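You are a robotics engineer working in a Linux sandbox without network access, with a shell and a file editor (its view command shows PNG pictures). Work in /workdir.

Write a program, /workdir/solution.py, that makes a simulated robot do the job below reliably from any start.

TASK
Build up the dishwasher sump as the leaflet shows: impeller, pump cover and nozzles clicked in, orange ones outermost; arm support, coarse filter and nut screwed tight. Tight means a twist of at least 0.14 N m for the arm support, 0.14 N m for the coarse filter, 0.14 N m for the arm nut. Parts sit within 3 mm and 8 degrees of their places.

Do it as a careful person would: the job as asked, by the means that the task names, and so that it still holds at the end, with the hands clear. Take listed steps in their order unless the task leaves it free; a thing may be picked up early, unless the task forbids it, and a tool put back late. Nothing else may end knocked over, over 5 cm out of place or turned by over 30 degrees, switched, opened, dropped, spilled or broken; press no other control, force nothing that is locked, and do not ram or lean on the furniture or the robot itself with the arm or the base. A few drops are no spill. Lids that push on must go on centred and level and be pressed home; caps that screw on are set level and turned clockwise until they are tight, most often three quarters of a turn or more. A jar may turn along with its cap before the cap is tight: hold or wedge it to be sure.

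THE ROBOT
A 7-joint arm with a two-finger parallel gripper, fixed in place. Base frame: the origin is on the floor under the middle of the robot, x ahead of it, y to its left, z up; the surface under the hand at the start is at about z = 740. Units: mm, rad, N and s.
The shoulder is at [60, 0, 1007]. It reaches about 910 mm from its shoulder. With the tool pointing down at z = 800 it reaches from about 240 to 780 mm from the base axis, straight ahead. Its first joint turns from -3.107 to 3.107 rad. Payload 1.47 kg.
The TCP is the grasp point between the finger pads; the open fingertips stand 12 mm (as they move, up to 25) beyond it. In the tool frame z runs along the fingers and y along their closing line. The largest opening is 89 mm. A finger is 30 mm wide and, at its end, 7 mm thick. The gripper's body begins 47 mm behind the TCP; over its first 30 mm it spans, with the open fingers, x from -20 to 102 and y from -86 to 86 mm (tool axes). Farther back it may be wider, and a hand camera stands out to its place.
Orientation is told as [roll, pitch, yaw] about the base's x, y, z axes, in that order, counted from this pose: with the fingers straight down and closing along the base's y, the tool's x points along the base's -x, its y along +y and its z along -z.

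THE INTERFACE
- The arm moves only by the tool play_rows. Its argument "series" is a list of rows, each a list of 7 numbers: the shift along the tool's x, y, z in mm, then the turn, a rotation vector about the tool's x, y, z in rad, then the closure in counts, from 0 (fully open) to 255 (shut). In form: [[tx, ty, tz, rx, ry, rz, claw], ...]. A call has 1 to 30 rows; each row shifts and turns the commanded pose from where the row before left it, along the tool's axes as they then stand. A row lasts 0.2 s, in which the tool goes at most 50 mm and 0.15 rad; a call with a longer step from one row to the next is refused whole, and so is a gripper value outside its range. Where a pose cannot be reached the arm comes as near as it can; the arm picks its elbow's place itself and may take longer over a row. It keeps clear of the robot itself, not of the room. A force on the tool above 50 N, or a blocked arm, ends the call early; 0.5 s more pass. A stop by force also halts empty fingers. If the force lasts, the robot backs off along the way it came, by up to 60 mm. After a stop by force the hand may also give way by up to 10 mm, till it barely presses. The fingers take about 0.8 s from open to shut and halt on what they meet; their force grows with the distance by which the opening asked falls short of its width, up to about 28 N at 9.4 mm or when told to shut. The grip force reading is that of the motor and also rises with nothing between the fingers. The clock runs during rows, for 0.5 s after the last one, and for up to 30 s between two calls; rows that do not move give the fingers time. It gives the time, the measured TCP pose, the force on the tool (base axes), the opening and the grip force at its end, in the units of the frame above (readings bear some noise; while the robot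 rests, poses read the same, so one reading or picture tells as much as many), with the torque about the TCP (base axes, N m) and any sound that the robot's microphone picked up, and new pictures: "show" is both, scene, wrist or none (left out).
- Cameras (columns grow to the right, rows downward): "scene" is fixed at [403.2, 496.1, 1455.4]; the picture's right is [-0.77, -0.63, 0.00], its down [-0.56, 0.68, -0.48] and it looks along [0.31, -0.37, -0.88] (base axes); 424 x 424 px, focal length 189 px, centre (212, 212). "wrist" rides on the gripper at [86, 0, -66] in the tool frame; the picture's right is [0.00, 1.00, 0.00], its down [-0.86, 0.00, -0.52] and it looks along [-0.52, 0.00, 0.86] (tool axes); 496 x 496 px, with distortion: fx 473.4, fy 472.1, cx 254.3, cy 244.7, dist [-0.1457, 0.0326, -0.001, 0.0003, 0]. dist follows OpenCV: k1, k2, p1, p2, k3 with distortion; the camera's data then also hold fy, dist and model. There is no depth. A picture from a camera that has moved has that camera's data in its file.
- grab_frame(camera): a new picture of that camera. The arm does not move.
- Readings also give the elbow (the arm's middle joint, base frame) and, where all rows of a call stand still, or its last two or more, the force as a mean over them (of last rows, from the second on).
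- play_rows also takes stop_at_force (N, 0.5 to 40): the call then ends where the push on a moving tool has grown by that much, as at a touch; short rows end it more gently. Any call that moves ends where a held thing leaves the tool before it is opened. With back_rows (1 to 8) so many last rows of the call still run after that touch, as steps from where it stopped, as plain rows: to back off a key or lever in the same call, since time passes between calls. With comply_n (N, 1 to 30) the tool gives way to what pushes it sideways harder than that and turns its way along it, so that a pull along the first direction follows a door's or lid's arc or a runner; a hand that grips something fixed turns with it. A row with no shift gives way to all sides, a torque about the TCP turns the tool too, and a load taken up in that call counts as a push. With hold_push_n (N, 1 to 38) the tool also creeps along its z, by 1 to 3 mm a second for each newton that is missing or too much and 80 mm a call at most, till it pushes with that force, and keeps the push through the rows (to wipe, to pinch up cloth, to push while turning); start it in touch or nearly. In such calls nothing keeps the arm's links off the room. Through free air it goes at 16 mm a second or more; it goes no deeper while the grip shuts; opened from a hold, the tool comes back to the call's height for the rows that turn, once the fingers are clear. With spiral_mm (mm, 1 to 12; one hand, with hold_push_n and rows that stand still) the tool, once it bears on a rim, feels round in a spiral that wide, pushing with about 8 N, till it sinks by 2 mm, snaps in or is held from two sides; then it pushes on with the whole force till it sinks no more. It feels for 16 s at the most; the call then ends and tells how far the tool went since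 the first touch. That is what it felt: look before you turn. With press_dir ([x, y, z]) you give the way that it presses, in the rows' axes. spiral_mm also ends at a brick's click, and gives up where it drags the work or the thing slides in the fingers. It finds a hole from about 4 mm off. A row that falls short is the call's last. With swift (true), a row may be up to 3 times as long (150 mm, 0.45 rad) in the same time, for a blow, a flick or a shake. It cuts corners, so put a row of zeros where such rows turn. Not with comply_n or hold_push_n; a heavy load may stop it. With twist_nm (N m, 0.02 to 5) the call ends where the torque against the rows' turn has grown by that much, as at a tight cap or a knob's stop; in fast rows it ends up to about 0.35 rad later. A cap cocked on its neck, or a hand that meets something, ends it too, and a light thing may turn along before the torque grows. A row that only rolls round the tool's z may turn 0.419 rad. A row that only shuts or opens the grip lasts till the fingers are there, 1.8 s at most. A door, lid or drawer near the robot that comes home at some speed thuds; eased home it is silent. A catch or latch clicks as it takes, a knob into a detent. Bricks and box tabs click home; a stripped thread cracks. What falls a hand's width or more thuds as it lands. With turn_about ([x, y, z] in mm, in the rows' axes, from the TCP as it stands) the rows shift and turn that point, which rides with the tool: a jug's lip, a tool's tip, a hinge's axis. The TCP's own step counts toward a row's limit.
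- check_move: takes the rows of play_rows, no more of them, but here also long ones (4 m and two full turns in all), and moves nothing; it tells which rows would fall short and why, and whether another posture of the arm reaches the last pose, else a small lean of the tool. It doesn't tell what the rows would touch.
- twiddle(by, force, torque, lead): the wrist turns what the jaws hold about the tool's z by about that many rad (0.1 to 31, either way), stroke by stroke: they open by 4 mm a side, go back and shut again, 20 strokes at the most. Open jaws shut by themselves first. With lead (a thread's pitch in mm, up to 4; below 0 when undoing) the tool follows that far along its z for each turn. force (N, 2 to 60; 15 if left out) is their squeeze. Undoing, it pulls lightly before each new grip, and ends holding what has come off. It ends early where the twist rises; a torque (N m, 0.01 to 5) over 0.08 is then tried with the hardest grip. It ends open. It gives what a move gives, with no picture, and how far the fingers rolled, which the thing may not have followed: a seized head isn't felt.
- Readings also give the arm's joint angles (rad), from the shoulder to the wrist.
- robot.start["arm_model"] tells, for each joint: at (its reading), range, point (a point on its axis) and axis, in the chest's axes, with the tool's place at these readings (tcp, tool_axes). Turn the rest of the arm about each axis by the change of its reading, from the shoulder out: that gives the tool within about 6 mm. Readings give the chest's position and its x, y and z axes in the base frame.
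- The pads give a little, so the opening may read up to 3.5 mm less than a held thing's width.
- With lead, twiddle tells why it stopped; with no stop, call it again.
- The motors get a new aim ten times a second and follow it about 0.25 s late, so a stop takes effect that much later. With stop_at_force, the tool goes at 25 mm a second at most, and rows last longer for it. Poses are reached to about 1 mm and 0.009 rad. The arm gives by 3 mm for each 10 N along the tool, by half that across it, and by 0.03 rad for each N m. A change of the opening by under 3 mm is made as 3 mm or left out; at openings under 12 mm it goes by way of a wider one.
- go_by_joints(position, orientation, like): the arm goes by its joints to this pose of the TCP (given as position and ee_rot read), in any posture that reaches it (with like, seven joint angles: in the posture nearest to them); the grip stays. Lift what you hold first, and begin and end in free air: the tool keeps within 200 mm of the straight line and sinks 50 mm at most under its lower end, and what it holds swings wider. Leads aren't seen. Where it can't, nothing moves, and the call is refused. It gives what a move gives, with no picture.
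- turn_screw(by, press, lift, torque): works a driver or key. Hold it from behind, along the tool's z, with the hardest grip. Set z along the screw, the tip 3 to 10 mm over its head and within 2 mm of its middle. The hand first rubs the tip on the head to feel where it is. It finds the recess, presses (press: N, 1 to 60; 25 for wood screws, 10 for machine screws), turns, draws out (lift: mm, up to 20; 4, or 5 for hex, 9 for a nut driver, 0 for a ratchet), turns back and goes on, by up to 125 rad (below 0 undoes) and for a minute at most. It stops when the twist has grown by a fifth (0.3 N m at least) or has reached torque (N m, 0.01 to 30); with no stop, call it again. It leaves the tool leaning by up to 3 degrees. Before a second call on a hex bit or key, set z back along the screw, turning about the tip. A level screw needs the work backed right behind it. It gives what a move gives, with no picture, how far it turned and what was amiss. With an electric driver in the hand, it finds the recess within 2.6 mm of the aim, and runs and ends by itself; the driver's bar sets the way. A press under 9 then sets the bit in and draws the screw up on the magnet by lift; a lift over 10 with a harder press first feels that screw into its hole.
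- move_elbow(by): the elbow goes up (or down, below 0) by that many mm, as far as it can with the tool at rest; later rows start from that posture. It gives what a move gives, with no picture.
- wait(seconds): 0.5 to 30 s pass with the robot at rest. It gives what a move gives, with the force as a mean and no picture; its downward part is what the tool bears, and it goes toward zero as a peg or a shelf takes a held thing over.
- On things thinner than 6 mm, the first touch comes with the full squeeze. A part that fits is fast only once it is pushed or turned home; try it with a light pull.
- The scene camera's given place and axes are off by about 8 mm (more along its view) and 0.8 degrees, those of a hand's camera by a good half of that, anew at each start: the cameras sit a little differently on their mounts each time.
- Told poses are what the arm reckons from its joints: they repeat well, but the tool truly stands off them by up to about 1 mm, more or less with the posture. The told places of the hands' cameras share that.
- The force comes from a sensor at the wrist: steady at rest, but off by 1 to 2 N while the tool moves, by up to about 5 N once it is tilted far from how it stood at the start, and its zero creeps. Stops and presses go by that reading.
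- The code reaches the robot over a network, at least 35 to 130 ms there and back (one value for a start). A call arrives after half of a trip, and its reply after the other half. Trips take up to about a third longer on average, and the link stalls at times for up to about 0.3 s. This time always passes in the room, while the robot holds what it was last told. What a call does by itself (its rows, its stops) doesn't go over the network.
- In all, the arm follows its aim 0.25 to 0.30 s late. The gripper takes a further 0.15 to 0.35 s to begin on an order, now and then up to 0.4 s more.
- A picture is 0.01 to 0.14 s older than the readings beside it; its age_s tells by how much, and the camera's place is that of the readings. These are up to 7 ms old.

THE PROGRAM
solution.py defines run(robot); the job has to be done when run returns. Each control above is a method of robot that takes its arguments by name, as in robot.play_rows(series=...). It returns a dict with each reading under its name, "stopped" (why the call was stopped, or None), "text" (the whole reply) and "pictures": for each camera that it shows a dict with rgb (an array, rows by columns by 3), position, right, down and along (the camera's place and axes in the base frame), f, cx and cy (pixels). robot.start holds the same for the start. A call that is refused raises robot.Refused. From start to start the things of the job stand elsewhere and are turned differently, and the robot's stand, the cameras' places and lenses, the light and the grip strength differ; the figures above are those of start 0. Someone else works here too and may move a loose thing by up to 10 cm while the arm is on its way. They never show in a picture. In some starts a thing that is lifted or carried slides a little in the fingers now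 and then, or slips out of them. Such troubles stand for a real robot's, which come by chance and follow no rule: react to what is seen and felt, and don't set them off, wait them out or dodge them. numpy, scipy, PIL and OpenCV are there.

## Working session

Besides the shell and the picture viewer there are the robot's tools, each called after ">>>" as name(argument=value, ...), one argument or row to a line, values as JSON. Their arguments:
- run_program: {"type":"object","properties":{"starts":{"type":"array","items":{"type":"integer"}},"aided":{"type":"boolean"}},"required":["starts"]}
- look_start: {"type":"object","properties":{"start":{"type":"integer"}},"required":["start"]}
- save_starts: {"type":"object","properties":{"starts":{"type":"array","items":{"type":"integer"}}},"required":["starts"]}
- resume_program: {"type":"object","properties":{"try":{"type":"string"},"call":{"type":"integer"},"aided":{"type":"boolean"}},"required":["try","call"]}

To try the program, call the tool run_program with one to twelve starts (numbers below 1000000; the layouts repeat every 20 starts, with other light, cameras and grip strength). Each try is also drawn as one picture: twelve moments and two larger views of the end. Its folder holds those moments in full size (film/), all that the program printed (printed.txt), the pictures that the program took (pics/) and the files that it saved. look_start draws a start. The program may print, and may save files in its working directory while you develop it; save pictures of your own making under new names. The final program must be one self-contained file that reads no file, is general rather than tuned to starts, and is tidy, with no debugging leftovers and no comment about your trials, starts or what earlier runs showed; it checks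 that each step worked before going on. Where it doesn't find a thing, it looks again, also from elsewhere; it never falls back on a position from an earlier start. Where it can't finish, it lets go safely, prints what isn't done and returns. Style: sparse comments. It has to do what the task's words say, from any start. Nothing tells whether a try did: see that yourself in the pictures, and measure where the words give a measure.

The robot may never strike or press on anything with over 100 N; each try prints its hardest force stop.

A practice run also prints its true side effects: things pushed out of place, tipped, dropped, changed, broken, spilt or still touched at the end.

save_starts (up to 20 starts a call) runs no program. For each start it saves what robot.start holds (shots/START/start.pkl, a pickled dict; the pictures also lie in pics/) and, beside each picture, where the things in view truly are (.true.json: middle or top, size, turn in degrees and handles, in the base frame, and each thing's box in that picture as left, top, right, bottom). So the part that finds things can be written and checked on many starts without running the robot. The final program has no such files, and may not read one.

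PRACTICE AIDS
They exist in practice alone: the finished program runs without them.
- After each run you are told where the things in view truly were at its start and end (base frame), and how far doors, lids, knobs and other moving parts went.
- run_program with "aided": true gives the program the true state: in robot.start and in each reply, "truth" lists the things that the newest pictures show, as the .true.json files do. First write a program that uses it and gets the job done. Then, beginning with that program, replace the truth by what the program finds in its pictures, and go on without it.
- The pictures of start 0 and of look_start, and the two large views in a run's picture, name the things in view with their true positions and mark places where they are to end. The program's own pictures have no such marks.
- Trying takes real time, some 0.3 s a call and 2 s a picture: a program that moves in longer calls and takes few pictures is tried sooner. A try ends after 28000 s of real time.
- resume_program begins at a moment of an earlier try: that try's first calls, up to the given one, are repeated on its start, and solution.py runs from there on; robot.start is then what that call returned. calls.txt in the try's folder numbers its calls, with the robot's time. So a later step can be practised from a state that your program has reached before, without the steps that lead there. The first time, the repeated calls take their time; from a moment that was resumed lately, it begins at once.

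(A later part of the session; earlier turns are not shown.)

```bash
cd /workdir && cat dev/src/c_arm.py dev/src/d_vision.py
```

```text
OPEN = 88.8
CAMERA = Pose([86.5, 0, -65.7], np.array([[0, 1, 0], [-0.856, 0, -0.517], [-0.517, 0, 0.856]]).T)


def fingertip(width):
    """How far the fingertips stand beyond the TCP."""
    return np.sqrt(55 ** 2 - (width / 2 - 9) ** 2) - 30


def hand_boxes(width):
    """Boxes (least corner, greatest corner) round the hand's half with y > 0: three of a finger, then the body."""
    half, tip = width / 2, fingertip(width)
    return np.array([[[-15, half, tip - 38], [15, half + 7, tip]],
                     [[-11, half + 4, tip - 40], [11, half + 13, tip - 16]],
                     [[-15, half + 2, tip - 56], [15, half + 20, tip - 37]],
                     [[-17, min(half + 2, 16), -100], [17, half + 41, tip - 50]],
                     [[-20, -1, -77], [20, 50, -47]],
                     [[-40, -1, -170], [40, 52, -77]],
                     [[0, -1, -105], [112, 45, -47]]])


class Chain:
    """The arm's kinematics, used to choose postures with the elbow up."""
    WRIST = 247

    def __init__(self, start):
        model = start['arm_model']
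        chest = Pose(start['chest position'], np.array(start['chest axes'], float).T)
        self.zero, self.limits = np.array(model['at']), np.array(model['range']) + [0.08, -0.08]
        self.points = chest.out(np.array(model['point'], float))
        axes = np.array(model['axis']) @ chest.R.T
        self.axes = axes / norm(axes, axis=1)[:, None]
        self.tool = chest @ Pose(model['tcp'], Rotation.from_matrix(np.array(model['tool_axes']).T).as_matrix())
        self.base = self.points[0] * [1, 1, 0]

    def forward(self, q):
        """The tool's pose, and each joint's axis and place."""
        R, shift, axes, points = np.eye(3), np.zeros(3), np.empty((7, 3)), np.empty((7, 3))
        for i in range(7):
            axes[i], points[i] = R @ self.axes[i], R @ self.points[i] + shift
            R = R @ turn(self.axes[i] * (q[i] - self.zero[i]))
            shift = points[i] - R @ self.points[i]
        return Pose(shift, R) @ self.tool, axes, points

    def solve(self, pose, near=None):
        """Joint angles for the pose, or None."""
        wrist = pose.back(self.WRIST).p - self.points[1]
        if not 150 < norm(wrist) < 735:
            return None
        if near is None:
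            far = ramp(norm(wrist[:2]), 250, 700)
            near = [bearing(wrist), 1.3 * far - 0.6, 0, 2.6 - 1.5 * far, 0, 1.1, -self.polar(pose)[5]]
        q = np.array(near, float)
        for i in range(45):
            tool, axes, points = self.forward(q)
            error = np.r_[(pose.p - tool.p) / 300, rotvec(pose.R @ tool.R.T)]
            J = np.r_[np.cross(axes, tool.p - points).T / 300, axes.T]
            inverse = J.T @ np.linalg.inv(J @ J.T + 1e-3 * np.eye(6))
            pull = -q * [0, 0, 0.5, 0, 0.08, 0, 0] * (i < 25)
            step = inverse @ error + pull - inverse @ (J @ pull)
            q += step * min(1, 0.4 / (np.abs(step).max() + 1e-9))
            if np.abs(step).max() < 2e-3:
                break
        within = np.all((q > self.limits[:, 0]) & (q < self.limits[:, 1])) and 0.45 < q[3] < 3.04
        clear_of_pole = q[0] > -0.15 or q[1] > -0.68
        return q if within and clear_of_pole and norm(error) < 3e-3 else None

    def polar(self, pose):
        """The pose as seen from the base: reach, bearing, height, lean (two numbers) and roll."""
        way = pose.p - self.base
        R = turn(-Z * bearing(way)) @ pose.R
        lean = swing(-Z, R[:, 2])
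        return np.r_[norm(way[:2]), bearing(way), way[2], rotvec(lean)[:2], bearing(lean.T @ R[:, 0])]

    def placed(self, polar):
        reach, angle, height, *lean, roll = polar
        return Pose(self.base + reach * flat(angle) + Z * height, turn(Z * angle) @ turn([*lean, 0]) @ hand(roll))

    def arc(self, start, end):
        """Poses, half a row apart, that lead round the base from one polar pose to the other."""
        poses = [self.placed(polar) for polar in np.linspace(start, end, 9)]
        steps = [before.inverse() @ after for before, after in zip(poses, poses[1:])]
        rows = int(8 * max(max(norm(step.p) / 46, norm(rotvec(step.R)) / 0.14) for step in steps)) + 1
        return [self.placed(polar) for polar in np.linspace(start, end, 2 * rows + 1)[1:]]


class Arm:
    """Moves the robot and keeps track of the measured and the commanded pose."""

    def __init__(self, robot):
        self.robot, self.chain, self.heard = robot, Chain(robot.start), ''
        self.read(robot.start)
        self.aim, self.claw = self.pose, 0

    def read(self, reply):
        self.pose = Pose(reply['position'], Rotation.from_euler('xyz', reply['ee_rot']).as_matrix() @ DOWN)
        self.q, self.width = np.array(reply['joint angles']), reply['width']
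        self.twist, self.heard = reply['ft_torque'][2], self.heard + str(reply.get('heard', ''))
        self.force = np.array(reply.get('mean force', reply['force']))  #dev
        trace(self, reply)  #dev
        return reply

    def call(self, control, **arguments):
        note_call(control, arguments)  #dev
        try:
            return self.read(getattr(self.robot, control)(**arguments))
        except self.robot.Refused as refusal:
            raise Refusal(f'the robot refused a move ({refusal})') from None

    def play(self, steps, rest=0, show='none', **options):
        """Plays steps (shift and turn in tool axes), then so many rows at rest."""
        rows = [[*map(float, step), self.claw] for step in [*steps, *np.zeros((rest, 6))]]
        for first in range(0, len(rows), 30):
            reply = self.call('play_rows', series=rows[first:first + 30], **options,
                              show=show if first + 30 >= len(rows) else 'none')
            for row in rows[first:first + 30]:
                self.aim = self.aim @ Pose(row[:3], turn(row[3:6]))
            strayed = norm(self.aim.p - self.pose.p) > 4 or norm(rotvec(self.aim.R.T @ self.pose.R)) > 0.04
            if reply['stopped'] or strayed or 'hold_push_n' in options:
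                self.aim = self.pose
                break
        return reply

    def settle(self):
        """At rest in free air the tool stands at its commanded pose, which a push may have shifted."""
        if norm(self.aim.p - self.pose.p) > 1.6 or norm(rotvec(self.aim.R.T @ self.pose.R)) > 0.015:
            self.aim = self.pose

    def follow(self, poses, rest=2, **options):
        steps = [before.inverse() @ after for before, after in zip([self.aim, *poses], poses)]
        return self.play([np.r_[step.p, rotvec(step.R)] for step in steps], rest, **options)

    def move(self, goal, step=30.0, rest=2, **options):
        """Goes in a straight line."""
        shift, spin = goal.p - self.aim.p, rotvec(goal.R @ self.aim.R.T)
        shares = np.linspace(0, 1, int(max(norm(shift) / step, norm(spin) / 0.12)) + 2)[1:]
        return self.follow([Pose(self.aim.p + s * shift, turn(s * spin) @ self.aim.R) for s in shares], rest, **options)

    def jump(self, goal, q):
        R = goal.R @ DOWN
        angles = [np.arctan2(R[2, 1], R[2, 2]), -np.arcsin(np.clip(R[2, 0], -1, 1)), bearing(R[:, 0])]
        reply = self.call('go_by_joints', position=goal.p.tolist(), orientation=[*map(float, angles)], like=q.tolist())
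        self.aim = goal if norm(goal.p - self.pose.p) < 3 else self.pose
        return reply

    def grip(self, width):
        self.claw = int(np.clip(round((OPEN - width) / 0.35), 0, 255)) if width > 0 else 255
        return self.play([], 1)
def slide(direction, spread):
    return np.r_[direction * spread, 0, 0, 0]


def spin(axis, spread):
    return np.r_[0, 0, 0, axis * spread]


def through_box(start, rays, low, high):
    """Where rays enter and leave a box."""
    rays = np.where(np.abs(rays) < 1e-9, 1e-9, rays)
    a, b = (low - start) / rays, (high - start) / rays
    return np.minimum(a, b).max(-1), np.maximum(a, b).min(-1)


class View:
    """A wrist picture, with the hand as it stood."""

    def __init__(self, picture, tool, width, eye):
        self.rgb, self.tool, self.width, self.eye = picture['rgb'], tool, width, eye
        self.picture = picture  #dev
        axes = np.array([picture['right'], picture['down'], picture['along']]).T
        self.told = Pose(picture['position'], Rotation.from_matrix(axes).as_matrix())
        self.focal = np.array([picture['f'], picture.get('fy', picture['f'])])
        self.centre = np.array([picture['cx'], picture['cy']])
        self.dist = np.array(picture.get('dist', np.zeros(5)), float)
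        self.size = np.array(self.rgb.shape[1::-1])
        root = np.sqrt(cv2.GaussianBlur(self.rgb.astype(np.float32), (0, 0), 0.6) + 4)
        light = root.mean(2)
        self.tones = np.dstack([light, root[..., 0] - root[..., 2], 1.5 * (root[..., 1] - light)])
        self.fields = {}

    @property
    def camera(self):
        return self.told @ self.eye.mount

    def project(self, points, camera=None):
        local = (camera or self.camera).into(points)
        depth = np.maximum(local[..., 2], 1.0)
        x, y = local[..., 0] / depth, local[..., 1] / depth
        k1, k2, p1, p2, k3 = self.dist
        r2 = np.minimum(x * x + y * y, 1.0)
        gain = 1 + r2 * (k1 + r2 * (k2 + r2 * k3)) + 2 * p1 * y + 2 * p2 * x
        return np.stack([x * gain + p2 * r2, y * gain + p1 * r2], -1) * self.focal + self.centre

    def rays(self, pixels):
        ideal = cv2.undistortPoints(((pixels - self.centre) / self.focal).reshape(-1, 1, 2), np.eye(3), self.dist)
        return np.c_[ideal[:, 0], np.ones(len(ideal))] @ self.camera.R.T

    def ground(self, pixels, level):
        rays, eye = self.rays(pixels), self.camera.p
        return eye + rays * ((level - eye[2]) / np.minimum(rays[:, 2:], -0.05))

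    def shows(self, points, margin=4):
        """Which points are in the picture and not behind a finger."""
        pixels = self.project(points)
        shown = np.all((pixels > margin) & (pixels < self.size - 1 - margin), axis=1)
        start, end = self.tool.into(points), self.tool.into(self.camera.p)
        mirror = np.where(start[:, 1:2] < 0, [1, -1, 1], 1)
        for low, high in hand_boxes(self.width)[:4]:
            enter, leave = through_box(start * mirror, (end - start) * mirror, low - 0.7, high + 0.7)
            shown &= (enter > leave) | (leave < 0)
        return shown

    def field(self, blur):
        """Edge directions as doubled angles, and edge strength, blurred."""
        if blur not in self.fields:
            dx, dy = (cv2.Sobel(self.tones, cv2.CV_32F, i, 1 - i, scale=1 / 8) for i in (1, 0))
            along, across = (dx * dx - dy * dy).sum(2), 2 * (dx * dy).sum(2)
            strength = np.hypot(along, across)
            field = np.dstack([along, across, strength]) / (strength + 0.04)[..., None]
            self.fields[blur] = cv2.GaussianBlur(field, (0, 0), blur)
        return self.fields[blur]

    def agreement(self, pixels, normals, blur):
        """How much edge runs across the normals at these pixels, and how much there is in all."""
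        field = cv2.remap(self.field(blur), pixels.astype(np.float32), None, cv2.INTER_LINEAR)
        nx, ny = normals.T
        return field[..., 0] * (nx * nx - ny * ny) + field[..., 1] * 2 * nx * ny, field[..., 2]

    def nearest_edges(self, pixels, normals, spread):
        """The offset along each normal to the likeliest edge, and its strength."""
        reach = np.ceil(2 * spread) + 1.5
        t = np.arange(-reach, reach + 0.01, 0.5)
        grid = pixels[:, None] + normals[:, None] * t[:, None]
        side = normals[:, None, ::-1] * [1, -1]
        profile = sum(cv2.remap(self.tones, (grid + k * side).astype(np.float32), None, cv2.INTER_LINEAR,
                                borderMode=cv2.BORDER_REPLICATE) for k in (-1, 0, 1)) / 3
        slope = norm(profile[:, 2:] - profile[:, :-2], axis=2)
        before, peak, after, t = slope[:, :-2], slope[:, 1:-1], slope[:, 2:], t[2:-2]
        offset = t + 0.25 * (before - after) / np.minimum(before - 2 * peak + after, -1e-6)
        merit = ((peak >= before) & (peak > after)) * np.sqrt(peak) * np.exp(-0.5 * (t / spread) ** 2)
        best = np.arange(len(pixels)), merit.argmax(1)
        found = merit[best] > 0
        return offset[best] * found, peak[best] * found


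class Eye:
    """Measures bodies by their edges."""
    MARCH = np.linspace(0, 1, 44) ** 1.5

    def __init__(self):
        self.mount, self.calibrated = Pose(), False
        self.bodies = []

    def unhidden(self, points, view, blockers):
        shown = view.shows(points)
        eye = view.camera.p
        for shape, pose in blockers:
            index = np.flatnonzero(shown)
            start = pose.into(points[index])
            rays = pose.into(eye) - start
            rays /= norm(rays, axis=1)[:, None]
            enter, leave = through_box(start, rays, shape.low, shape.high)
            enter = np.maximum(enter, 0.8)
            met = enter < leave
            if met.any():
                t = enter[met, None] + (leave - enter)[met, None] * self.MARCH
                shown[index[met]] = ~shape.solid(start[met, None] + rays[met, None] * t[..., None]).any(1)
        return shown

    def outline(self, body, pose, view, most=700):
        """The edges that the view should show of the body and of what is fast on it, in the body's frame."""
        eye = pose.into(view.camera.p)
        edges = body.shape.edges(eye)
        for other in self.bodies:
            if other.carrier is body and other.fast:
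                more = other.shape.edges(other.local.into(eye))
                edges = np.r_[edges, np.c_[other.local.out(more[:, :3]), more[:, 3:] @ other.local.R.T]]
        edges = edges[view.shows(pose.out(edges[:, :3]))]
        edges = edges[np.random.default_rng(0).permutation(len(edges))[:2 * most]]
        blockers = [(body.shape, pose)] + [(other.shape, pose @ other.local if other.carrier is body else other.pose)
                                           for other in self.bodies if other is not body]
        return edges[self.unhidden(pose.out(edges[:, :3]), view, blockers)][:most]

    @staticmethod
    def image(edges, pose, view):
        points = pose.out(edges[:, :3])
        pixels = view.project(points)
        way = view.project(points + 0.3 * edges[:, 3:] @ pose.R.T) - pixels
        return points, pixels, way[:, ::-1] * [1, -1] / (norm(way, axis=1)[:, None] + 1e-9)

    @staticmethod
    def moved(body, pose, move):
        return pose.turned(turn(move[3:]), pose.out(body.shape.middle)) + move[:3]

    def search(self, body, pose, view, moves, keep=3):
        """The best poses on a grid that spans the moves, both ways; coarse grids are searched again more finely."""
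        edges = self.outline(body, pose, view, 160)
        if len(edges) < 12:
            return [pose]
        pixels = view.project(pose.out(edges[:, :3]))
        spans = np.array([10 * norm(view.project(self.moved(body, pose, 0.1 * move).out(edges[:, :3])) - pixels,
                                    axis=1).mean() for move in moves])
        blur = next((b for b in (1, 1.5, 2, 3, 4) if np.prod(2 * spans // (1.6 * b) + 1) < 2000 * keep), 6)
        ticks = [np.linspace(-1, 1, 2 * int(span / (1.6 * blur) + 0.5) + 1) * (span > 0.8 * blur) for span in spans]
        grid = np.array(list(itertools.product(*ticks))) @ moves
        scores = np.zeros(len(grid))
        turns, group = np.unique(grid[:, 3:], axis=0, return_inverse=True)
        for i, vector in enumerate(turns):
            members = np.flatnonzero(group.ravel() == i)
            points, _, normals = self.image(edges, self.moved(body, pose, np.r_[0, 0, 0, vector]), view)
            for chunk in np.array_split(members, len(members) // 2000 + 1):
                scores[chunk] = view.agreement(view.project(points + grid[chunk, None, :3]), normals, blur)[0].sum(1)
        scores = scores.reshape([len(t) for t in ticks])
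        peaks = np.flatnonzero(scores == maximum_filter(scores, 3))
        peaks = peaks[np.argsort(-scores.ravel()[peaks])][:keep]
        poses = [self.moved(body, pose, grid[i]) for i in peaks if i == peaks[0] or scores.flat[i] > 0.7 * scores.max()]
        if blur > 1.5 and keep > 1:
            finer = moves * np.minimum(2.6 * blur / spans, 1)[:, None]
            poses = [self.search(body, near, view, finer, 1)[0] for near in poses]
        return poses

    def refine(self, body, pose, views, moves, spread, calibrate=False):
        """Fits the pose along the moves, and the camera's mount if asked; gives the pose and the share of edges met."""
        count, unknown = len(moves), len(moves) + 6 * calibrate
        nudges = np.diag([5, 5, 5, 0.01, 0.01, 0.01])
        total, outlines, met = np.zeros(unknown), None, []
        for i, sigma in enumerate(np.r_[np.geomspace(spread, 1, 3 + int(spread)), 1, 0.8]):
            if outlines is None or i % 3 == 2:
                outlines = [self.outline(body, pose, view) for view in views]
            H, g, met = 4 * np.eye(unknown), -4 * total, []
            for view, edges in zip(views, outlines):
                if len(edges) < 12:
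                    continue
                points, pixels, normals = self.image(edges, pose, view)
                offset, strength = view.nearest_edges(pixels, normals, sigma)
                shifted = [view.project(self.moved(body, pose, 0.01 * move).out(edges[:, :3])) for move in moves]
                shifted += [view.project(points, view.camera @ Pose(0.01 * n[:3], turn(0.01 * n[3:])))
                            for n in nudges[:6 * calibrate]]
                J = 100 * ((np.array(shifted) - pixels) * normals).sum(2)
                weight = np.minimum(strength / 0.3, 1) ** 2 / (1 + (2 * offset / sigma) ** 2)
                H += J * weight @ J.T
                g += J @ (weight * offset)
                along, everything = view.agreement(pixels[None], normals, 2)
                met.append(ramp(strength, 0.09, 0.24) * np.exp(-0.5 * (offset / 0.8) ** 2)
                           * ramp(along[0] / (everything[0] + 0.01), 0.0, 0.4))
            step = np.linalg.solve(H, g)
            total += step
            pose = self.moved(body, pose, step[:count] @ moves)
            if calibrate:
                nudge = step[count:] @ nudges
                self.mount = self.mount @ Pose(nudge[:3], turn(nudge[3:]))
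        return pose, np.concatenate(met).mean() if met else 0.0

    def fit(self, body, views, moves, pose=None, fine=()):
        """The pose within the moves that suits the views best, and the share of edges met there."""
        starts = self.search(body, pose or body.pose, views[0], np.array(moves))
        fits = [self.refine(body, start, views, np.array([*moves, *fine]), 2.5) for start in starts]
        return max(fits, key=lambda fit: fit[1])
```

```bash
cd /workdir && cat dev/src/e_find.py dev/src/f_plan.py
```

```text
def chroma(view):
    """Warmth, greenness and lightness of each pixel, as logarithms."""
    red, green, blue = np.log(cv2.GaussianBlur(view.rgb.astype(np.float32), (0, 0), 1.0) + 6).transpose(2, 0, 1)
    return np.dstack([red - blue, green - (red + blue) / 2, (red + green + blue) / 3])


def table_tint(views):
    """The wood's colour: that of the warmer pixels."""
    tints = np.vstack([chroma(view)[::4, ::4].reshape(-1, 3) for view in views])
    split = tints[:, 0].mean()
    for _ in range(8):
        warm = tints[:, 0] > split
        split = (np.median(tints[warm, 0]) + np.median(tints[~warm, 0])) / 2
    return np.median(tints[warm], axis=0)


def colours(view, wood):
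    """How far each pixel is of each colour, from 0 to 1."""
    warm, green, light = (chroma(view) - wood).astype(np.float32).transpose(2, 0, 1)
    layers = {'blue': ramp(-warm, 0.56, 0.72), 'green': ramp(green, 0.1, 0.18),
              'red': ramp(-green, 0.16, 0.25) * ramp(warm, 0.1, 0.3)}
    layers['orange'] = ramp(warm, 0.26, 0.42) * (1 - layers['red'])
    plain = 1 - np.max(list(layers.values()), axis=0)
    grey = ramp(-warm, 0.14, 0.28) * plain
    bare = plain - grey
    grey *= cv2.erode(plain, np.ones((5, 5)))
    light -= cv2.blur(light * bare, (71, 71)) / (cv2.blur(bare, (71, 71)) + 0.01)
    white = grey * ramp(light, 0.0, 0.25)
    layers.update(grey=grey, white=white, dark=np.maximum(grey - white, bare * ramp(light, -0.5, -0.9)),
                  wood=bare, tan=bare * ramp(warm, -0.1, 0.25))
    return layers


def loose_moves(shape, pose, reach, angle):
    """The ways in which a resting thing may be off."""
    turns = shape.period or pose.axis[2] < 0.99
    return [slide(X, reach), slide(Y, reach)] + [spin(Z, angle)] * bool(turns)


class Chart:
    """The table from above, put together from views; it finds things by their colour and outline."""
    CELL = 2.0

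    def __init__(self, views, wood, level, table=None):
        self.views, self.level = views, level
        self.painted = [colours(view, wood) for view in views]
        frames = [view.ground(np.array([[0, 0], [0, 1], [1, 0], [1, 1.0]]) * view.size, level)[:, :2] for view in views]
        frames = [np.clip(frame, view.camera.p[:2] - 450, view.camera.p[:2] + 450) for frame, view in zip(frames, views)]
        self.corner = np.min(frames, axis=(0, 1))
        size = self.cell(np.max(frames, axis=(0, 1))) + 1
        self.layers = {name: np.zeros(size, np.float32) for name in self.painted[0]}
        weights = np.full(size, 1e-30, np.float32)
        for view, frame, painted in zip(views, frames, self.painted):
            patch = tuple(map(slice, self.cell(frame.min(0)), self.cell(frame.max(0))))
            spots = np.mgrid[patch].transpose(1, 2, 0) * self.CELL + self.corner
            points = np.dstack([spots, np.full(spots.shape[:2], level + 10)])
            weight = view.shows(points.reshape(-1, 3)).reshape(spots.shape[:2])
            weight = weight * np.exp(-norm(spots - view.camera.p[:2], axis=2) / 25)
            pixels = view.project(points).astype(np.float32)
            weights[patch] += weight
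            for name, layer in painted.items():
                self.layers[name][patch] += weight * cv2.remap(layer, pixels, None, cv2.INTER_LINEAR)
        self.seen = weights > 1e-25
        nearest = tuple(distance_transform_edt(~self.seen, return_distances=False, return_indices=True))
        self.layers = {name: (layer / weights)[nearest] for name, layer in self.layers.items()}
        self.layers['wood'] *= self.seen
        self.table = self.table_corners() if table is None else table

    def table_corners(self):
        bare = cv2.morphologyEx(np.uint8(self.layers['wood'] > 0.8), cv2.MORPH_OPEN, np.ones((7, 7)))
        labels = cv2.connectedComponents(cv2.dilate(bare, np.ones((31, 31))))[1] * bare
        cells = np.argwhere(labels == np.bincount(labels[labels > 0]).argmax())
        return cv2.boxPoints(cv2.minAreaRect(np.float32(cells))) * self.CELL + self.corner

    def inset(self, point):
        """How far the point is inside the table's edge."""
        return cv2.pointPolygonTest(np.float32(self.table), (float(point[0]), float(point[1])), True)

    def fill(self, mask, points, value):
        return cv2.fillConvexPoly(mask, cv2.convexHull(self.cell(points)[:, ::-1].astype(np.int32)), value)

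    def cell(self, points):
        return np.round((points[..., :2] - self.corner) / self.CELL).astype(int)

    def stencil(self, shape, pose):
        """Weights that set the shape's lower part, as seen from above, against its surroundings."""
        half = int(1.3 * shape.radius / self.CELL) + 8
        points = pose.out(shape.skin)
        height = np.minimum(points[:, 2:] - self.level, 110)
        cells = np.round(points[:, :2] * (1 + (height - 10) / 450) / self.CELL).astype(int) + half
        whole, inner = np.zeros((2, 2 * half + 1, 2 * half + 1), np.uint8)
        whole[tuple(cells.T)] = inner[tuple(cells[height[:, 0] < 110].T)] = 1
        whole, inner = (cv2.fillConvexPoly(mask, cv2.convexHull(cv2.findNonZero(mask)), 1) if shape.main.core.any()
                        else cv2.morphologyEx(mask, cv2.MORPH_CLOSE, np.ones((3, 3))) for mask in (whole, inner))
        outer = cv2.dilate(inner, cv2.getStructuringElement(cv2.MORPH_ELLIPSE, (11, 11))) > whole
        return np.float32(inner / inner.sum() - outer / outer.sum())

    def seeds(self, shape, taken, count):
        """Resting poses at which the shape's colour stands out in its form."""
        free = np.ones(self.layers['wood'].shape, np.uint8)
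        for body in taken:
            self.fill(free, body.skin(), 0)
        layer, found = self.layers[shape.colour] * free, []
        free &= self.fill(np.zeros_like(free), self.table, 1) & self.seen
        for tilt in shape.tilts:
            span = 2 * np.pi if tilt % np.pi else shape.period * (shape.radius > 70)
            yaws = np.arange(0, span or 0.1, np.pi / np.clip(shape.radius // 8, 4, 18))
            scores = [cv2.filter2D(layer, -1, self.stencil(shape, shape.resting(np.zeros(2), yaw, tilt, self.level)),
                                   borderType=cv2.BORDER_REPLICATE) * free for yaw in yaws]
            best = np.max(scores, axis=0)
            peaks = np.argwhere((best == maximum_filter(best, int(min(shape.radius, 80) / self.CELL))) & (best > 0.12))
            for i, j in sorted(peaks, key=lambda peak: -best[tuple(peak)])[:count]:
                spot = self.corner + self.CELL * np.array([i, j])
                yaw = yaws[np.argmax([score[i, j] for score in scores])]
                ways = (yaw, yaw + np.pi) if span > 4 else (yaw,)
                found += [(best[i, j], shape.resting(spot, way, tilt, self.level)) for way in ways]
        return [pose for score, pose in found if score > 0.45 * max(seed[0] for seed in found)]

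    def nearest_views(self, body):
        points = body.skin()[::7]
        merit = [view.shows(points).mean() - norm(view.camera.p - body.middle) / 1000 for view in self.views]
        order = np.argsort(merit)[::-1][:2]
        return [i for i in order if i == order[0] or self.views[i].shows(points).mean() > 0.3]

    def weigh(self, eye, body):
        """Fits the body to the views; tells how well its edges and its colour agree with them."""
        shape, chosen = body.shape, self.nearest_views(body)[:2 if eye.calibrated else 1]
        views = [self.views[i] for i in chosen]
        reach = min(5 + 0.2 * np.ptp(body.skin()[:, 2]) + 0.06 * shape.radius, 36)
        moves = loose_moves(shape, body.pose, reach, 25 / shape.radius)
        body.pose, share = eye.fit(body, views, moves, fine=[] if eye.calibrated else [slide(Z, 15)])
        if shape.period and shape.radius < 70:
            body.pose, share = eye.fit(body, views, [spin(body.pose.axis, shape.period / 2)], fine=moves[:2])
        points = body.skin()[::3]
        shown = np.any([view.shows(points) for view in views], axis=0).mean()
        placed = np.mean([self.inset(point) > 0 for point in points[::len(points) // 40]])
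        points = points[eye.unhidden(points, views[0], [(shape, body.pose)] + [(b.shape, b.pose) for b in eye.bodies])]
        if len(points) < 0.02 * len(shape.skin):
            return 0.0
        column, row = np.round(views[0].project(points)).astype(int).T
        colour = self.painted[chosen[0]][shape.colour][row, column].mean()
        return share * placed * np.sqrt(ramp(colour, 0.15, 1) * ramp(shown, 0, 0.7))

    def find(self, eye, names):
        """Adds those of the named things that the chart shows to the eye's bodies."""
        names, found = list(names), []
        for large in ('sump', 'filter screen', 'spray arm', 'leaflet', 'coarse filter', 'arm support', 'fine filter', None):
            guesses = []
            for name in sorted(set(names) & {large} if large else set(names)):
                for pose in self.seeds(SHAPES[name], eye.bodies, names.count(name) + 3):
                    body = Body(name, pose)
                    guesses.append((self.weigh(eye, body), body))
            for merit, body in sorted(guesses, key=lambda guess: -guess[0]):
                clear = all(gap(body.skin()[::5] * [1, 1, 0], other.skin() * [1, 1, 0]) > 3 for other in eye.bodies
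                            if other.name == body.name or norm(other.middle - body.middle) < 25)
                seen(body, merit, clear and body.name in names)  #dev
                if body.name in names and merit > 0.3 and clear:
                    names.remove(body.name)
                    found.append(body)
                    eye.bodies.append(body)
            names = [name for name in names if name != large]
        return found
MARGINS = np.array([0, 0.5, 1, 1, 2, 4, 5])
ROOMY = 25.0
FLATTEST = 1.29
SLIGHT_LEANS = tuple(np.radians(np.outer([10, 20, 30], [1, -1]).ravel()))
STEEP_LEANS = tuple(np.radians(np.outer([40, 50, 60, 70, 77, 85, 97, 110, 130, 150], [1, -1]).ravel()))


def hand_gap(points, width, most=ROOMY):
    """How far points, in tool axes, keep from the hand."""
    x, y, z = points[:, 0], np.abs(points[:, 1]), points[:, 2]
    for (low, high), margin in zip(hand_boxes(width), MARGINS):
        a, b = low - margin - most, high + margin + most
        near = (x > a[0]) & (x < b[0]) & (y > a[1]) & (y < b[1]) & (z > a[2]) & (z < b[2])
        if near.any():
            close = np.c_[x[near], y[near], z[near]]
            most = min(most, norm(close - np.clip(close, low, high), axis=1).min() - margin)
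    return most


def hand_height(tool, width, boxes=None):
    """The height of the lowest corner of the hand, or of its first boxes."""
    up = tool.R[2] * [1, -np.sign(tool.R[2, 1]), 1]
    return tool.p[2] + ((hand_boxes(width) * up).min(1).sum(1) - 2 * MARGINS)[:boxes].min()


class Space:
    """The room that some things and the table leave for the robot and its load."""

    def __init__(self, bodies, chain, level):
        self.points = np.vstack([body.skin() for body in bodies] + [chain.base])
        self.columns, self.tree = self.points.T.copy(), cKDTree(self.points)
        self.chain, self.level = chain, level

    def round_hand(self, tool, width):
        return hand_gap((tool.R.T @ self.columns).T - tool.p @ tool.R, width)

    def round_points(self, points, radii=0.0):
        distances = self.tree.query(points, distance_upper_bound=np.max(radii) + ROOMY)[0]
        return min(ROOMY, (distances - radii).min())

    def round_links(self, q):
        tool, _, joints = self.chain.forward(q)
        centres = np.vstack([[tool.back(d).p for d in (190, 230, 270)], np.linspace(joints[5], joints[3], 6)])
        radii = np.r_[np.full(3, 55), np.full(6, 80)]
        return min(self.round_points(centres, radii), (centres[:, 2] - radii).min() - self.level)

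    def round_tool(self, tool, width, load):
        room = min(self.round_hand(tool, width), hand_height(tool, width) - self.level)
        if load is None:
            return room
        points = tool.out(load)
        return min(room, self.round_points(points), points[:, 2].min() - self.level)

    def passable(self, poses, width, load):
        """Whether the hand and its load can go through the poses; near the ends they need less room."""
        ends = [(end, min(self.round_tool(end, width, load), 12)) for end in (poses[0], poses[-1])]
        for pose in poses[1:-1]:
            need = min(room - 1.5 + 0.2 * norm((pose.p - end.p)[:2]) + 15 * norm(rotvec(pose.R @ end.R.T))
                       for end, room in ends)
            if self.round_tool(pose, width, load) < min(need, 20):
                return False
        return True

    def reachable(self, poses, q):
        """Whether the arm can follow the poses from this posture."""
        for pose in poses:
            q = self.chain.solve(pose, q)
            if q is None or self.round_links(q) < -5:
                return False
        return True


class Hold(NamedTuple):
    """Where a part can be pinched: its width, between which heights and, unless it is round, across which bearing."""
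    width: float
    low: float
    high: float
    across: float = None

    def opened(self, by):
        return min(self.width + by, OPEN)


HOLDS = {
    'diverter disc': [Hold(18, 5.5, 15)],
    'check valve': [Hold(12, 11, 22)],
    'impeller': [Hold(14, 9.5, 17)],
    'pump cover': [Hold(46.8, 8.5, 23)],
    'arm support': [Hold(30, 22, 62), Hold(20, 64, 100), Hold(84, 1, 17)],
    'filter screen': [Hold(10, 4.5, 17, 0), Hold(52, 4.5, 17, np.pi / 2)],
    'fine filter': [Hold(80, 77.5, 86)],
    'coarse filter': [Hold(11, 87.5, 101, np.pi / 2), Hold(48, 5, 80)],
    'bearing ring': [Hold(36, 2, 10)],
    'spray arm': [Hold(48, 2, 16, np.pi / 2), Hold(38, 16.8, 20)],
    'blue nozzle': [Hold(17, 9.5, 16)],
    'orange nozzle': [Hold(17, 9.5, 16)],
    'thrust washer': [Hold(32, 1.8, 7.4)],
    'arm nut': [Hold(31.5, 2.5, 13)],
}


class Grasp(NamedTuple):
    cost: float
    hold: Hold
    lean: float
    opening: float
    tool: Pose


@functools.cache
def pad_places(name, hold, lean):
    """Tool poses on the part, with the camera toward its x, at which the pads bear well; the best come first."""
    R, tip, shape = hand(0, lean), fingertip(hold.width), SHAPES[name]
    skin = shape.skin @ turn(Z * (0 if hold.across is None else hold.across + np.pi / 2))
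    line = np.linspace(Z * hold.low, Z * hold.high, 40)
    heights = np.arange(hold.low - 12 * bool(lean), hold.high + 12, max(1, (hold.high - hold.low) / 10))
    places = []
    for height, aside in itertools.product(heights, np.arange(-12, 13, 2) if lean else [0]):
        tool = Pose([aside, 0, height], R).back(tip)
        x, _, z = tool.into(line).T
        touching = (np.abs(x) < 13) & (z < tip - 1.5 * bool(lean) + 0.1) & (z > tip - 28)
        length = touching.mean() * (hold.high - hold.low)
        high_enough = not shape.small or abs(lean) < FLATTEST or hand_height(tool, hold.width, 1) > hold.low - 1.5
        if length > min(4.5, 0.45 * (hold.high - hold.low)) and high_enough:
            cost = 8 / min(length, 22) + abs(x[touching].mean()) / 40 + abs(height - shape.height / 2) / 200
            places.append((cost, tool))
    return [(cost, tool) for cost, tool in sorted(places, key=lambda place: place[0])
            if all(hand_gap(tool.into(skin), hold.opened(by), 2) > 0.7 for by in (2, 14))]


def tipped(shape, grasp, pose):
    """How to let go of a part at a resting pose: the hand cannot lie flat, so a small part is left to right itself."""
    if not shape.small or pose.axis[2] < 0.98:
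        return pose
    foot = shape.main.outline[1, 0]
    angle = np.clip(abs(grasp.lean) - FLATTEST, 0, 0.6 * np.arctan(foot / shape.skin[:, 2].mean()))
    return pose @ Pose(Z * foot * np.sin(angle), turn(-np.sign(grasp.lean) * angle * grasp.tool.R[:, 1]))


class Planner:
    """Chooses grasps on a body, and places for it on the table."""

    def __init__(self, body, space, chart, shunned):
        self.body, self.space, self.chart, self.chain, self.shunned = body, space, chart, space.chain, shunned

    def access(self, tool, width):
        """The cost of coming to this pose along the tool's axis, and the posture there; None if it is barred."""
        room = self.space.round_hand(tool, width)
        q = self.chain.solve(tool) if room > 1 else None
        if q is None or self.space.round_links(q) < 0 or any(self.chain.solve(near, q) is None
                                                             for near in (tool.back(80), tool + Z * 45)):
            return None
        room = min(room, *(self.space.round_hand(tool.back(d), width) for d in (22, 45)))
        wrist_reach = norm((tool.back(Chain.WRIST + 60).p - self.chain.base)[:2])
        strain = (ramp(abs(q[6]), 2.2, 2.9) + ramp(q[3], 0.9, 0.45) + ramp(q[3], 2.85, 3.05) + ramp(abs(q[4]), 1.5, 3)
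                  + ramp(q[5], -1.2, -1.55) + 0.04 * abs(q[6]) + 2 * ramp(wrist_reach, 330, 170))
        failures = sum(norm(tool.p - bad.p) < 25 and norm(rotvec(tool.R.T @ bad.R)) < 0.4 for bad in self.shunned)
        if room > 1 and failures < 2:
            return 5 / min(room, 15) + between(tool.axis, -Z) ** 2 + strain + 2 * failures, q
        return None

    def blindness(self, tool, pose):
        """How far other things are in the way when the camera looks at the body from over the grasp."""
        sight = np.linspace(pose.out(self.body.shape.middle), tool.back(55).out(CAMERA.p), 24)[2:]
        return ramp(self.space.round_points(sight), 12, 4)

    def grasps(self, leans, pose=None, holds=None):
        """The grasps that can be reached, cheapest first."""
        pose, name, found = pose or self.body.pose, self.body.name, []
        for hold, lean in itertools.product(holds or HOLDS[name], leans):
            keyed = hold.across is not None
            for heading in hold.across + np.array([-0.5, 0.5]) * np.pi if keyed else np.radians(range(0, 360, 15)):
                frame = Pose(R=turn(Z * heading))
                if (pose.R @ frame.R @ hand(0, lean))[2, 2] > -0.35:
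                    continue
                cost, tool = next(((cost, frame @ tool) for cost, tool in pad_places(name, hold, lean)
                                   if self.above_table(pose @ frame @ tool, hold)), (0, None))
                if not tool or hand_gap(tool.into(self.body.shape.skin), hold.opened(7), 2) < 0.5:
                    continue
                narrow = self.space.round_hand(pose @ tool, hold.opened(14)) < 5
                opening = hold.opened(7 if narrow else 14)
                access = self.access(pose @ tool, opening)
                if access:
                    cost += access[0] + 0.5 * (narrow + HOLDS[name].index(hold)) + 3 * self.blindness(pose @ tool, pose)
                    found.append(Grasp(cost, hold, lean, opening, tool))
        return sorted(found, key=lambda grasp: grasp.cost)

    def above_table(self, tool, hold):
        return all(hand_height(tool, hold.opened(by)) > self.space.level + 1.5 for by in (0, 14))

    def places(self, grasp, poses, bias=0.0):
        """(cost, pose) for those poses that the body can be brought to in this grasp; bias favours a low last joint."""
        options = []
        for pose in poses:
            tool = tipped(self.body.shape, grasp, pose) @ grasp.tool
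            access = self.above_table(tool, grasp.hold) and self.access(tool, grasp.hold.opened(8))
            if access:
                options.append((access[0] + bias * access[1][6], pose))
        return sorted(options, key=lambda option: option[0])

    def spots(self):
        """Bare places within easy reach, roomy and near ones first."""
        low, high = self.chart.table.min(0), self.chart.table.max(0)
        grid = np.mgrid[low[0]:high[0]:20, low[1]:high[1]:20].reshape(2, -1).T
        reach = norm(grid - self.chain.base[:2], axis=1)
        room = np.minimum(cKDTree(self.space.points[:, :2]).query(grid)[0], [self.chart.inset(spot) - 15 for spot in grid])
        cost = (norm(grid - self.body.middle[:2], axis=1) / 400 + np.abs(reach - 490) / 200
                - np.minimum(room, self.body.shape.radius + 55) / 25)
        chosen = []
        for i in np.argsort(cost):
            if 290 < reach[i] < 660 and room[i] > 30 and all(norm(grid[i] - spot) > 45 for spot in chosen):
                chosen.append(grid[i])
        return chosen[:14]

    def rests(self, spot, like):
        """Poses at the spot, tilted like the given one, in which the body keeps clear of the rest."""
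        shape = self.body.shape
        first = like + np.r_[spot - like.out(shape.middle)[:2], 0]
        poses = [first.turned(turn(Z * yaw), np.r_[spot, 0]) for yaw in np.radians(range(0, 360, 20))]
        return [pose for pose in poses if self.space.round_points(pose.out(shape.skin[::3])) > 15
                and min(self.chart.inset(point) for point in pose.out(shape.skin[::len(shape.skin) // 30])) > 12]

    def transfer(self, grasps, upright, leans, holds=None):
        """A grasp, and a pose on the table to bring the body to, from which it can be taken with one of the leans."""
        rests = [self.rests(spot, Pose(Z * self.space.level) if upright else self.body.pose) for spot in self.spots()]
        kinds = {(grasp.hold, grasp.lean): grasp for grasp in grasps[::-1] if not upright or abs(grasp.lean) < 1.8}
        plans = []
        for grasp in sorted(kinds.values(), key=lambda grasp: grasp.cost):
            for rank, poses in enumerate(rests):
                places = self.places(grasp, poses)[:1 if upright else None]
                found = [(grasp.cost + cost + then.cost + 0.1 * rank, grasp, pose) for cost, pose in places
                         for then in self.grasps(leans, pose, holds)[:1]]
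                plans += found
                if found:
                    break
            if len(plans) > 3:
                break
        return min(plans, key=lambda plan: plan[0], default=(None,))[1:]

    def direct(self, seats, leans, holds):
        """A grasp in which the body can go straight to one of its seats."""
        grasps = self.grasps(leans, holds=holds)[:12 if self.body.shape.period or len(leans) > 1 else 1]
        plans = [(grasp.cost + cost, grasp) for grasp in grasps for cost, _ in self.places(grasp, seats)]
        return min(plans, key=lambda plan: plan[0], default=(0, None))[1]

    def route(self, seats):
        """The next grasp, and the pose on the table where the body first has to go, if any."""
        large = self.body.shape.radius > 100
        holds = HOLDS[self.body.name][:None if large else 1]
        if self.body.pose.axis[2] > 0.98:
            grasp = self.direct(seats, (0, *SLIGHT_LEANS) if large else (0,), holds)
            if grasp:
                return grasp, None
        grasps = self.grasps((0, *SLIGHT_LEANS, *STEEP_LEANS))
        righting = STEEP_LEANS[10:14:2] if self.body.shape.small else STEEP_LEANS[4:10:2]
        plan = self.transfer(grasps, True, (0,), holds) or self.transfer(grasps, False, righting)
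        if not plan:
            raise Trouble(f'there is no way to take the {self.body.name}')
        return plan
```

```bash
cd /workdir && cat dev/src/g_work.py
```

```text
THINGS = [name for name in SHAPES if not name.endswith(' nozzle')] + ['blue nozzle'] * 4 + ['orange nozzle'] * 2


class Barred(Trouble):
    """There is no free way to a pose."""


class Bench:
    """The robot at its table: it gets about, and keeps track of where things are."""

    def __init__(self, robot):
        self.arm, self.eye = Arm(robot), Eye()
        self.chain, self.level = self.arm.chain, TABLE
        self.held = self.chart = self.wood = None
        self.shunned, self.last_seen = [], {}

    def named(self, name):
        return [body for body in self.eye.bodies if body.name == name]

    def forget(self, body):
        self.eye.bodies.remove(body)
        self.last_seen[body.name] = body.middle

    def space(self, *without):
        return Space([body for body in self.eye.bodies if body not in (self.held, *without)], self.chain, self.level)

    def planner(self, body):
        return Planner(body, self.space(body), self.chart, self.shunned)

    def look(self, reply=None):
        if not (reply and reply.get('pictures')):
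            reply = self.arm.play([], 1, show='wrist')
        return View(reply['pictures']['wrist'], self.arm.pose, self.arm.width, self.eye)

    def ways(self, goal):
        """Lists of polar waypoints from here to the goal, short ones first."""
        here, there = self.chain.polar(self.arm.aim), self.chain.polar(goal)
        yield here, there
        top = min(max(here[2], there[2]), self.level + 330)
        for rise, pull in (0, 0), (30, 0), (70, 0), (30, 50), (120, 0), (70, 110), (130, 110), (0, 200), (200, 200):
            up, over = (np.r_[end[0] + np.clip(470 - end[0], -pull, pull), end[1], top + rise, end[3:]] for end in (here, there))
            yield from ((here, over, there), (here, up, there), (here, up, over, there))
            if pull > 100:
                yield here, up, up * [1, 1, 1, 0, 0, 1], over * [1, 1, 1, 0, 0, 1], over, there

    def travel(self, *goals):
        """Takes the tool to the first of the goals that a free way leads to; gives its number and the view from there."""
        load = self.held and self.held.local.out(self.held.shape.skin[::4])
        space = self.space()
        goals = [(i, goal) for i, goal in enumerate(goals) if self.chain.solve(goal) is not None]
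        for attempt in range(2 * bool(goals)):
            if attempt:
                self.unwind(space, load)
            for i, goal, way in ((i, goal, way) for i, goal in goals for way in self.ways(goal)):
                legs = [self.chain.arc(a, b) for a, b in zip(way, way[1:]) if np.abs(a - b).max() > 1e-6]
                poses = [self.arm.aim] + sum(legs, [])
                if space.passable(poses, self.arm.width, load) and space.reachable(poses[2::2], self.arm.q):
                    log('way', len(way), way[1][2], self.arm.q)  #dev
                    reply = self.check(self.arm.follow(sum((leg[1::2] + leg[-1:] for leg in legs), []), 1, show='wrist'))
                    if norm(self.arm.pose.p - goal.p) < 6 and norm(rotvec(self.arm.pose.R.T @ goal.R)) < 0.04:
                        log('landed', self.arm.pose.p - self.arm.aim.p)  #dev
                        self.arm.settle()
                        return i, self.look(reply)
                    break
        raise Barred('the way is barred')

    def unwind(self, space, load):
        """Brings the arm to a plain posture high above the table."""
        log('unwind', self.arm.q)  #dev
        here = self.chain.polar(self.arm.pose)
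        for rise, pull in (250, 200), (180, 100), (100, 0):
            up = np.r_[here[0] + np.clip(470 - here[0], -pull, pull), here[1], min(here[2] + rise, self.level + 380), here[3:]]
            poses = [self.arm.aim] + self.chain.arc(here, up)
            if space.passable(poses, self.arm.width, load):
                self.check(self.arm.follow(poses[2::2]))
                break
        plain = self.chain.solve(self.chain.placed(np.r_[470, here[1], self.level + 340, 0, 0, np.clip(here[5], -2, 2)]))
        shares = np.linspace(0, 1, 25)[:, None]
        for raised in (0, 0.3, 0.6):
            path = self.arm.q + shares * (plain - self.arm.q) + np.sin(np.pi * shares) * raised * np.array([0, -1, 0, -1, 0, 0, 0])
            tools = [self.chain.forward(q)[0] for q in path]
            if min(min(space.round_tool(tool, self.arm.width, load), space.round_links(q)) for tool, q in zip(tools, path)) > 20:
                for hops in ([24], [12, 24], range(4, 25, 4))[bool(raised):]:
                    with contextlib.suppress(Refusal):
                        for i in hops:
                            self.check(self.arm.jump(tools[i], path[i]))
                        return

    @staticmethod
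    def check(reply):
        if reply['stopped']:
            raise Trouble(f'a move was {reply["stopped"]}')
        return reply

    def views_from(self, choices):
        """A view for each list of poses that holds one within reach."""
        views = []
        for poses in choices:
            with contextlib.suppress(Barred):
                views.append(self.travel(*poses)[1])
        return views

    def over(self, reach, angle, height, lean):
        """The tool's pose for a picture from above a spot on the table."""
        R = hand(angle, lean)
        return Pose(self.chain.base + reach * flat(angle) + Z * (self.level + height) - R @ CAMERA.p, R)

    def survey(self, shift=0.0):
        """Pictures of the whole table."""
        rings = (430, 0.35, range(100, -60, -38)), (690, 0.543, range(-56, 110, 26))
        return self.views_from([self.over(reach, np.radians(angle + shift), 490, lean)]
                               for reach, lean, angles in rings for angle in angles)

    def look_round(self, spot):
        """Pictures of the table round a spot, which the fingers leave free."""
        reach, angle = self.chain.polar(Pose(spot))[:2]
        return self.views_from([self.over(far, angle + aside / far, height, np.clip(0.45 + np.arctan((reach - far) / height), 0, 0.9))
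                                for height, far in ((380, np.clip(reach, 400, 700)), (420, np.clip(reach, 480, 620)))]
                               for aside in (-45, 45))

    def calibrate(self, sump, survey):
        """Measures the sump from all round, and with it the camera's mount and the table's height."""
        way = bearing(sump.middle - self.chain.base)
        spot = self.chain.base + flat(way) * min(norm((sump.middle - self.chain.base)[:2]), 590) + Z * self.level
        views = self.views_from([Pose(spot + Z * height, hand(way + angle))] for height, angles in
                                ((290, (0,)), (250, (-1.6, 1.6)), (160, (2.4, 0.8, -0.8, -2.4))) for angle in angles)
        if len(views) < 4:
            return
        moves = np.array([slide(X, 25), slide(Y, 25), spin(Z, 0.15)])
        pose, _ = self.eye.fit(sump, views[:1], moves, fine=[slide(Z, 15)])
        pose, _ = self.eye.refine(sump, pose + Z * (self.level - pose.p[2]), views[:3], moves, 14, True)
        pose, _ = self.eye.refine(sump, pose, views, moves, 5, True)
        views += [view for view in survey if len(self.eye.outline(sump, pose, view)) > 200]
        sump.pose, share = self.eye.refine(sump, pose, views, np.array([*moves, slide(Z, 3)]), 3, True)
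        log('calibrated', sump.pose.p, sump.pose.yaw, share, self.eye.mount.p, rotvec(self.eye.mount.R) * 200)  #dev
        if share > 0.45:
            self.level, self.eye.calibrated = sump.pose.p[2], True

    def missing(self):
        names = list(THINGS)
        for body in self.eye.bodies:
            names.remove(body.name)
        return names

    def explore(self):
        """Finds the sump, and then all else."""
        self.arm.move(self.arm.pose + Z * max(0, self.level + 380 - self.arm.pose.p[2]), 45, 0)
        for shift in (0, 12, -9):
            self.eye.bodies, self.eye.mount = [], Pose()
            views = self.survey(shift)
            self.wood = table_tint(views)
            self.chart = Chart(views, self.wood, self.level)
            self.chart.find(self.eye, ['sump', 'leaflet'])
            for sump in self.named('sump'):
                self.calibrate(sump, views)
            if self.eye.calibrated:
                self.eye.bodies = self.named('sump')
                self.chart = Chart(views, self.wood, self.level)
                self.chart.find(self.eye, self.missing())
                log('missing', self.missing())  #dev
                return
        raise Trouble('the sump was not found')

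    def search(self, name):
        """Looks for a thing that is not where it was: round that place, then all over the table."""
        near = self.last_seen.pop(name, None)
        for shift in (None, 13, -6)[near is None:]:
            views = self.look_round(near) if shift is None else self.survey(shift)
            found = views and Chart(views, self.wood, self.level, self.chart.table).find(self.eye, [name])
            log('search', name, shift, near, found and found[0].middle)  #dev
            if found:
                return found[0]
        raise Trouble(f'the {name} was not found')

    def measure(self, body, view):
        """Fits a body that rests on the table; tells whether it is there."""
        shape, poses = body.shape, [body.pose]
        if len(self.eye.outline(body, body.pose, view)) < 25:
            return True
        if shape.small:
            poses += [shape.resting(body.middle, yaw, tilt, self.level) for tilt in shape.tilts
                      for yaw in np.arange(0, 6.2 if tilt else 0.1, np.pi / 4)]
        fits = [self.eye.fit(body, [view], loose_moves(shape, pose, 7, min(12 / shape.radius, 0.45)), pose) for pose in poses]
        pose, share = max(fits, key=lambda fit: fit[1])
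        if shape.period and shape.radius < 70:
            pose, share = self.eye.fit(body, [view], [spin(pose.axis, shape.period / 2)], pose, loose_moves(shape, pose, 3, 0.1))
        report('measure', self, body, pose, share, view)  #dev
        if share > 0.3:
            body.pose = pose
        return share > 0.3


class Handler(Bench):
    """Picks parts up, measures them in the fingers and puts them down."""

    @staticmethod
    def hover_distance(body, grasp):
        depth = fingertip(grasp.opening) - grasp.tool.into(body.shape.skin)[:, 2].min()
        return np.clip(depth + 16, 45, 80)

    def pick(self, body, grasp):
        """Takes the body up; tells False if it has to be planned for anew."""
        before = self.origin = body.pose
        tool = before @ grasp.tool
        self.arm.grip(grasp.opening)
        self.shunned.append(tool)
        if not self.measure(body, self.travel(tool.back(self.hover_distance(body, grasp)))[1]):
            self.forget(body)
            return False
        if norm(body.pose.out(grasp.tool.p) - tool.p) > 5 or norm(rotvec(before.R.T @ body.pose.R)) > 0.12:
            self.shunned.pop()
            return False
        self.close_on(body, grasp)
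        self.shunned.pop()
        probe(self, 'closed')  #dev
        self.check(self.arm.move(self.arm.pose + Z * 40, 15, 0))
        return True

    def close_on(self, body, grasp):
        tool, distance = body.pose @ grasp.tool, self.hover_distance(body, grasp)
        self.arm.move(tool.back(distance - 14), rest=0)
        blocked = self.arm.move(tool, 10, stop_at_force=9)['stopped']
        if not blocked:
            self.arm.grip(0)
        if blocked or abs(self.arm.width + 0.5 - grasp.hold.width) > 3.5:
            self.arm.grip(grasp.opening)
            self.arm.move(tool.back(distance))
            raise Trouble(f'the fingers did not close on the {body.name}')
        self.held, self.grasp = body, grasp
        body.ride(self.arm)
        body.local = body.local + -body.local.out(Z * grasp.hold.high)[1] * Y

    def measure_load(self, view):
        """Fits the held body, which may have slid or turned between the pads."""
        body, (x, y, z) = self.held, self.arm.pose.R.T
        fine = [slide(y, 1)] + [spin(body.pose.axis, 0.03)] * bool(body.shape.period)
        still = self.eye.fit(body, [view], [slide(x, 2)], fine=fine)
        slid = self.eye.fit(body, [view], [slide(x, 7), slide(z, 9), spin(y, 0.2)], fine=fine)
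        report('still', self, body, *still, view)  #dev
        report('slid', self, body, *slid, view)  #dev
        body.pose, share = slid if slid[1] > 1.2 * still[1] + 0.06 else still
        return share

    def release(self, by=8):
        body, self.held = self.held, None
        body.ride(None)
        self.arm.grip(self.grasp.hold.opened(by))
        self.arm.move(self.arm.pose.back(self.hover_distance(body, self.grasp)), 15, 0)

    def put_down(self, *poses):
        """Sets the held body on the table in the first of the poses that it can be brought to."""
        body = self.held
        goals = [tipped(body.shape, self.grasp, pose) for pose in poses]
        i, view = self.travel(*((goal + Z * 35) @ body.local.inverse() for goal in goals))
        self.measure_load(view)
        tool = goals[i] @ body.local.inverse()
        self.check(self.arm.move(tool + Z * 12, rest=0))
        self.arm.move(tool + Z * -5, 3, stop_at_force=3)
        log('put down', body.pose.p - poses[i].p)  #dev
        self.release(10)
        body.pose = poses[i]

    def holding(self):
        """Whether the fingers still hold their load; a lost one will be looked for."""
        if self.held:
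            self.arm.play([], 3)
            if self.arm.width < self.grasp.hold.width - 5:
                self.held.ride(None)
                self.forget(self.held)
                log('LOST', self.held.name, self.held.middle)  #dev
                self.held = None
        return bool(self.held)

    def set_aside(self):
        """Empties the hand: what it holds goes back where it came from, or to another bare place."""
        if self.holding():
            body = self.held
            self.arm.move(self.arm.pose + Z * np.clip(self.level + 170 - body.pose.p[2], 0, 110), 12, 0)
            planner = self.planner(body)
            rests = [pose for spot in planner.spots()[:3] for _, pose in planner.places(self.grasp, planner.rests(spot, self.origin))[:1]]
            self.put_down(*rests, self.origin)
```

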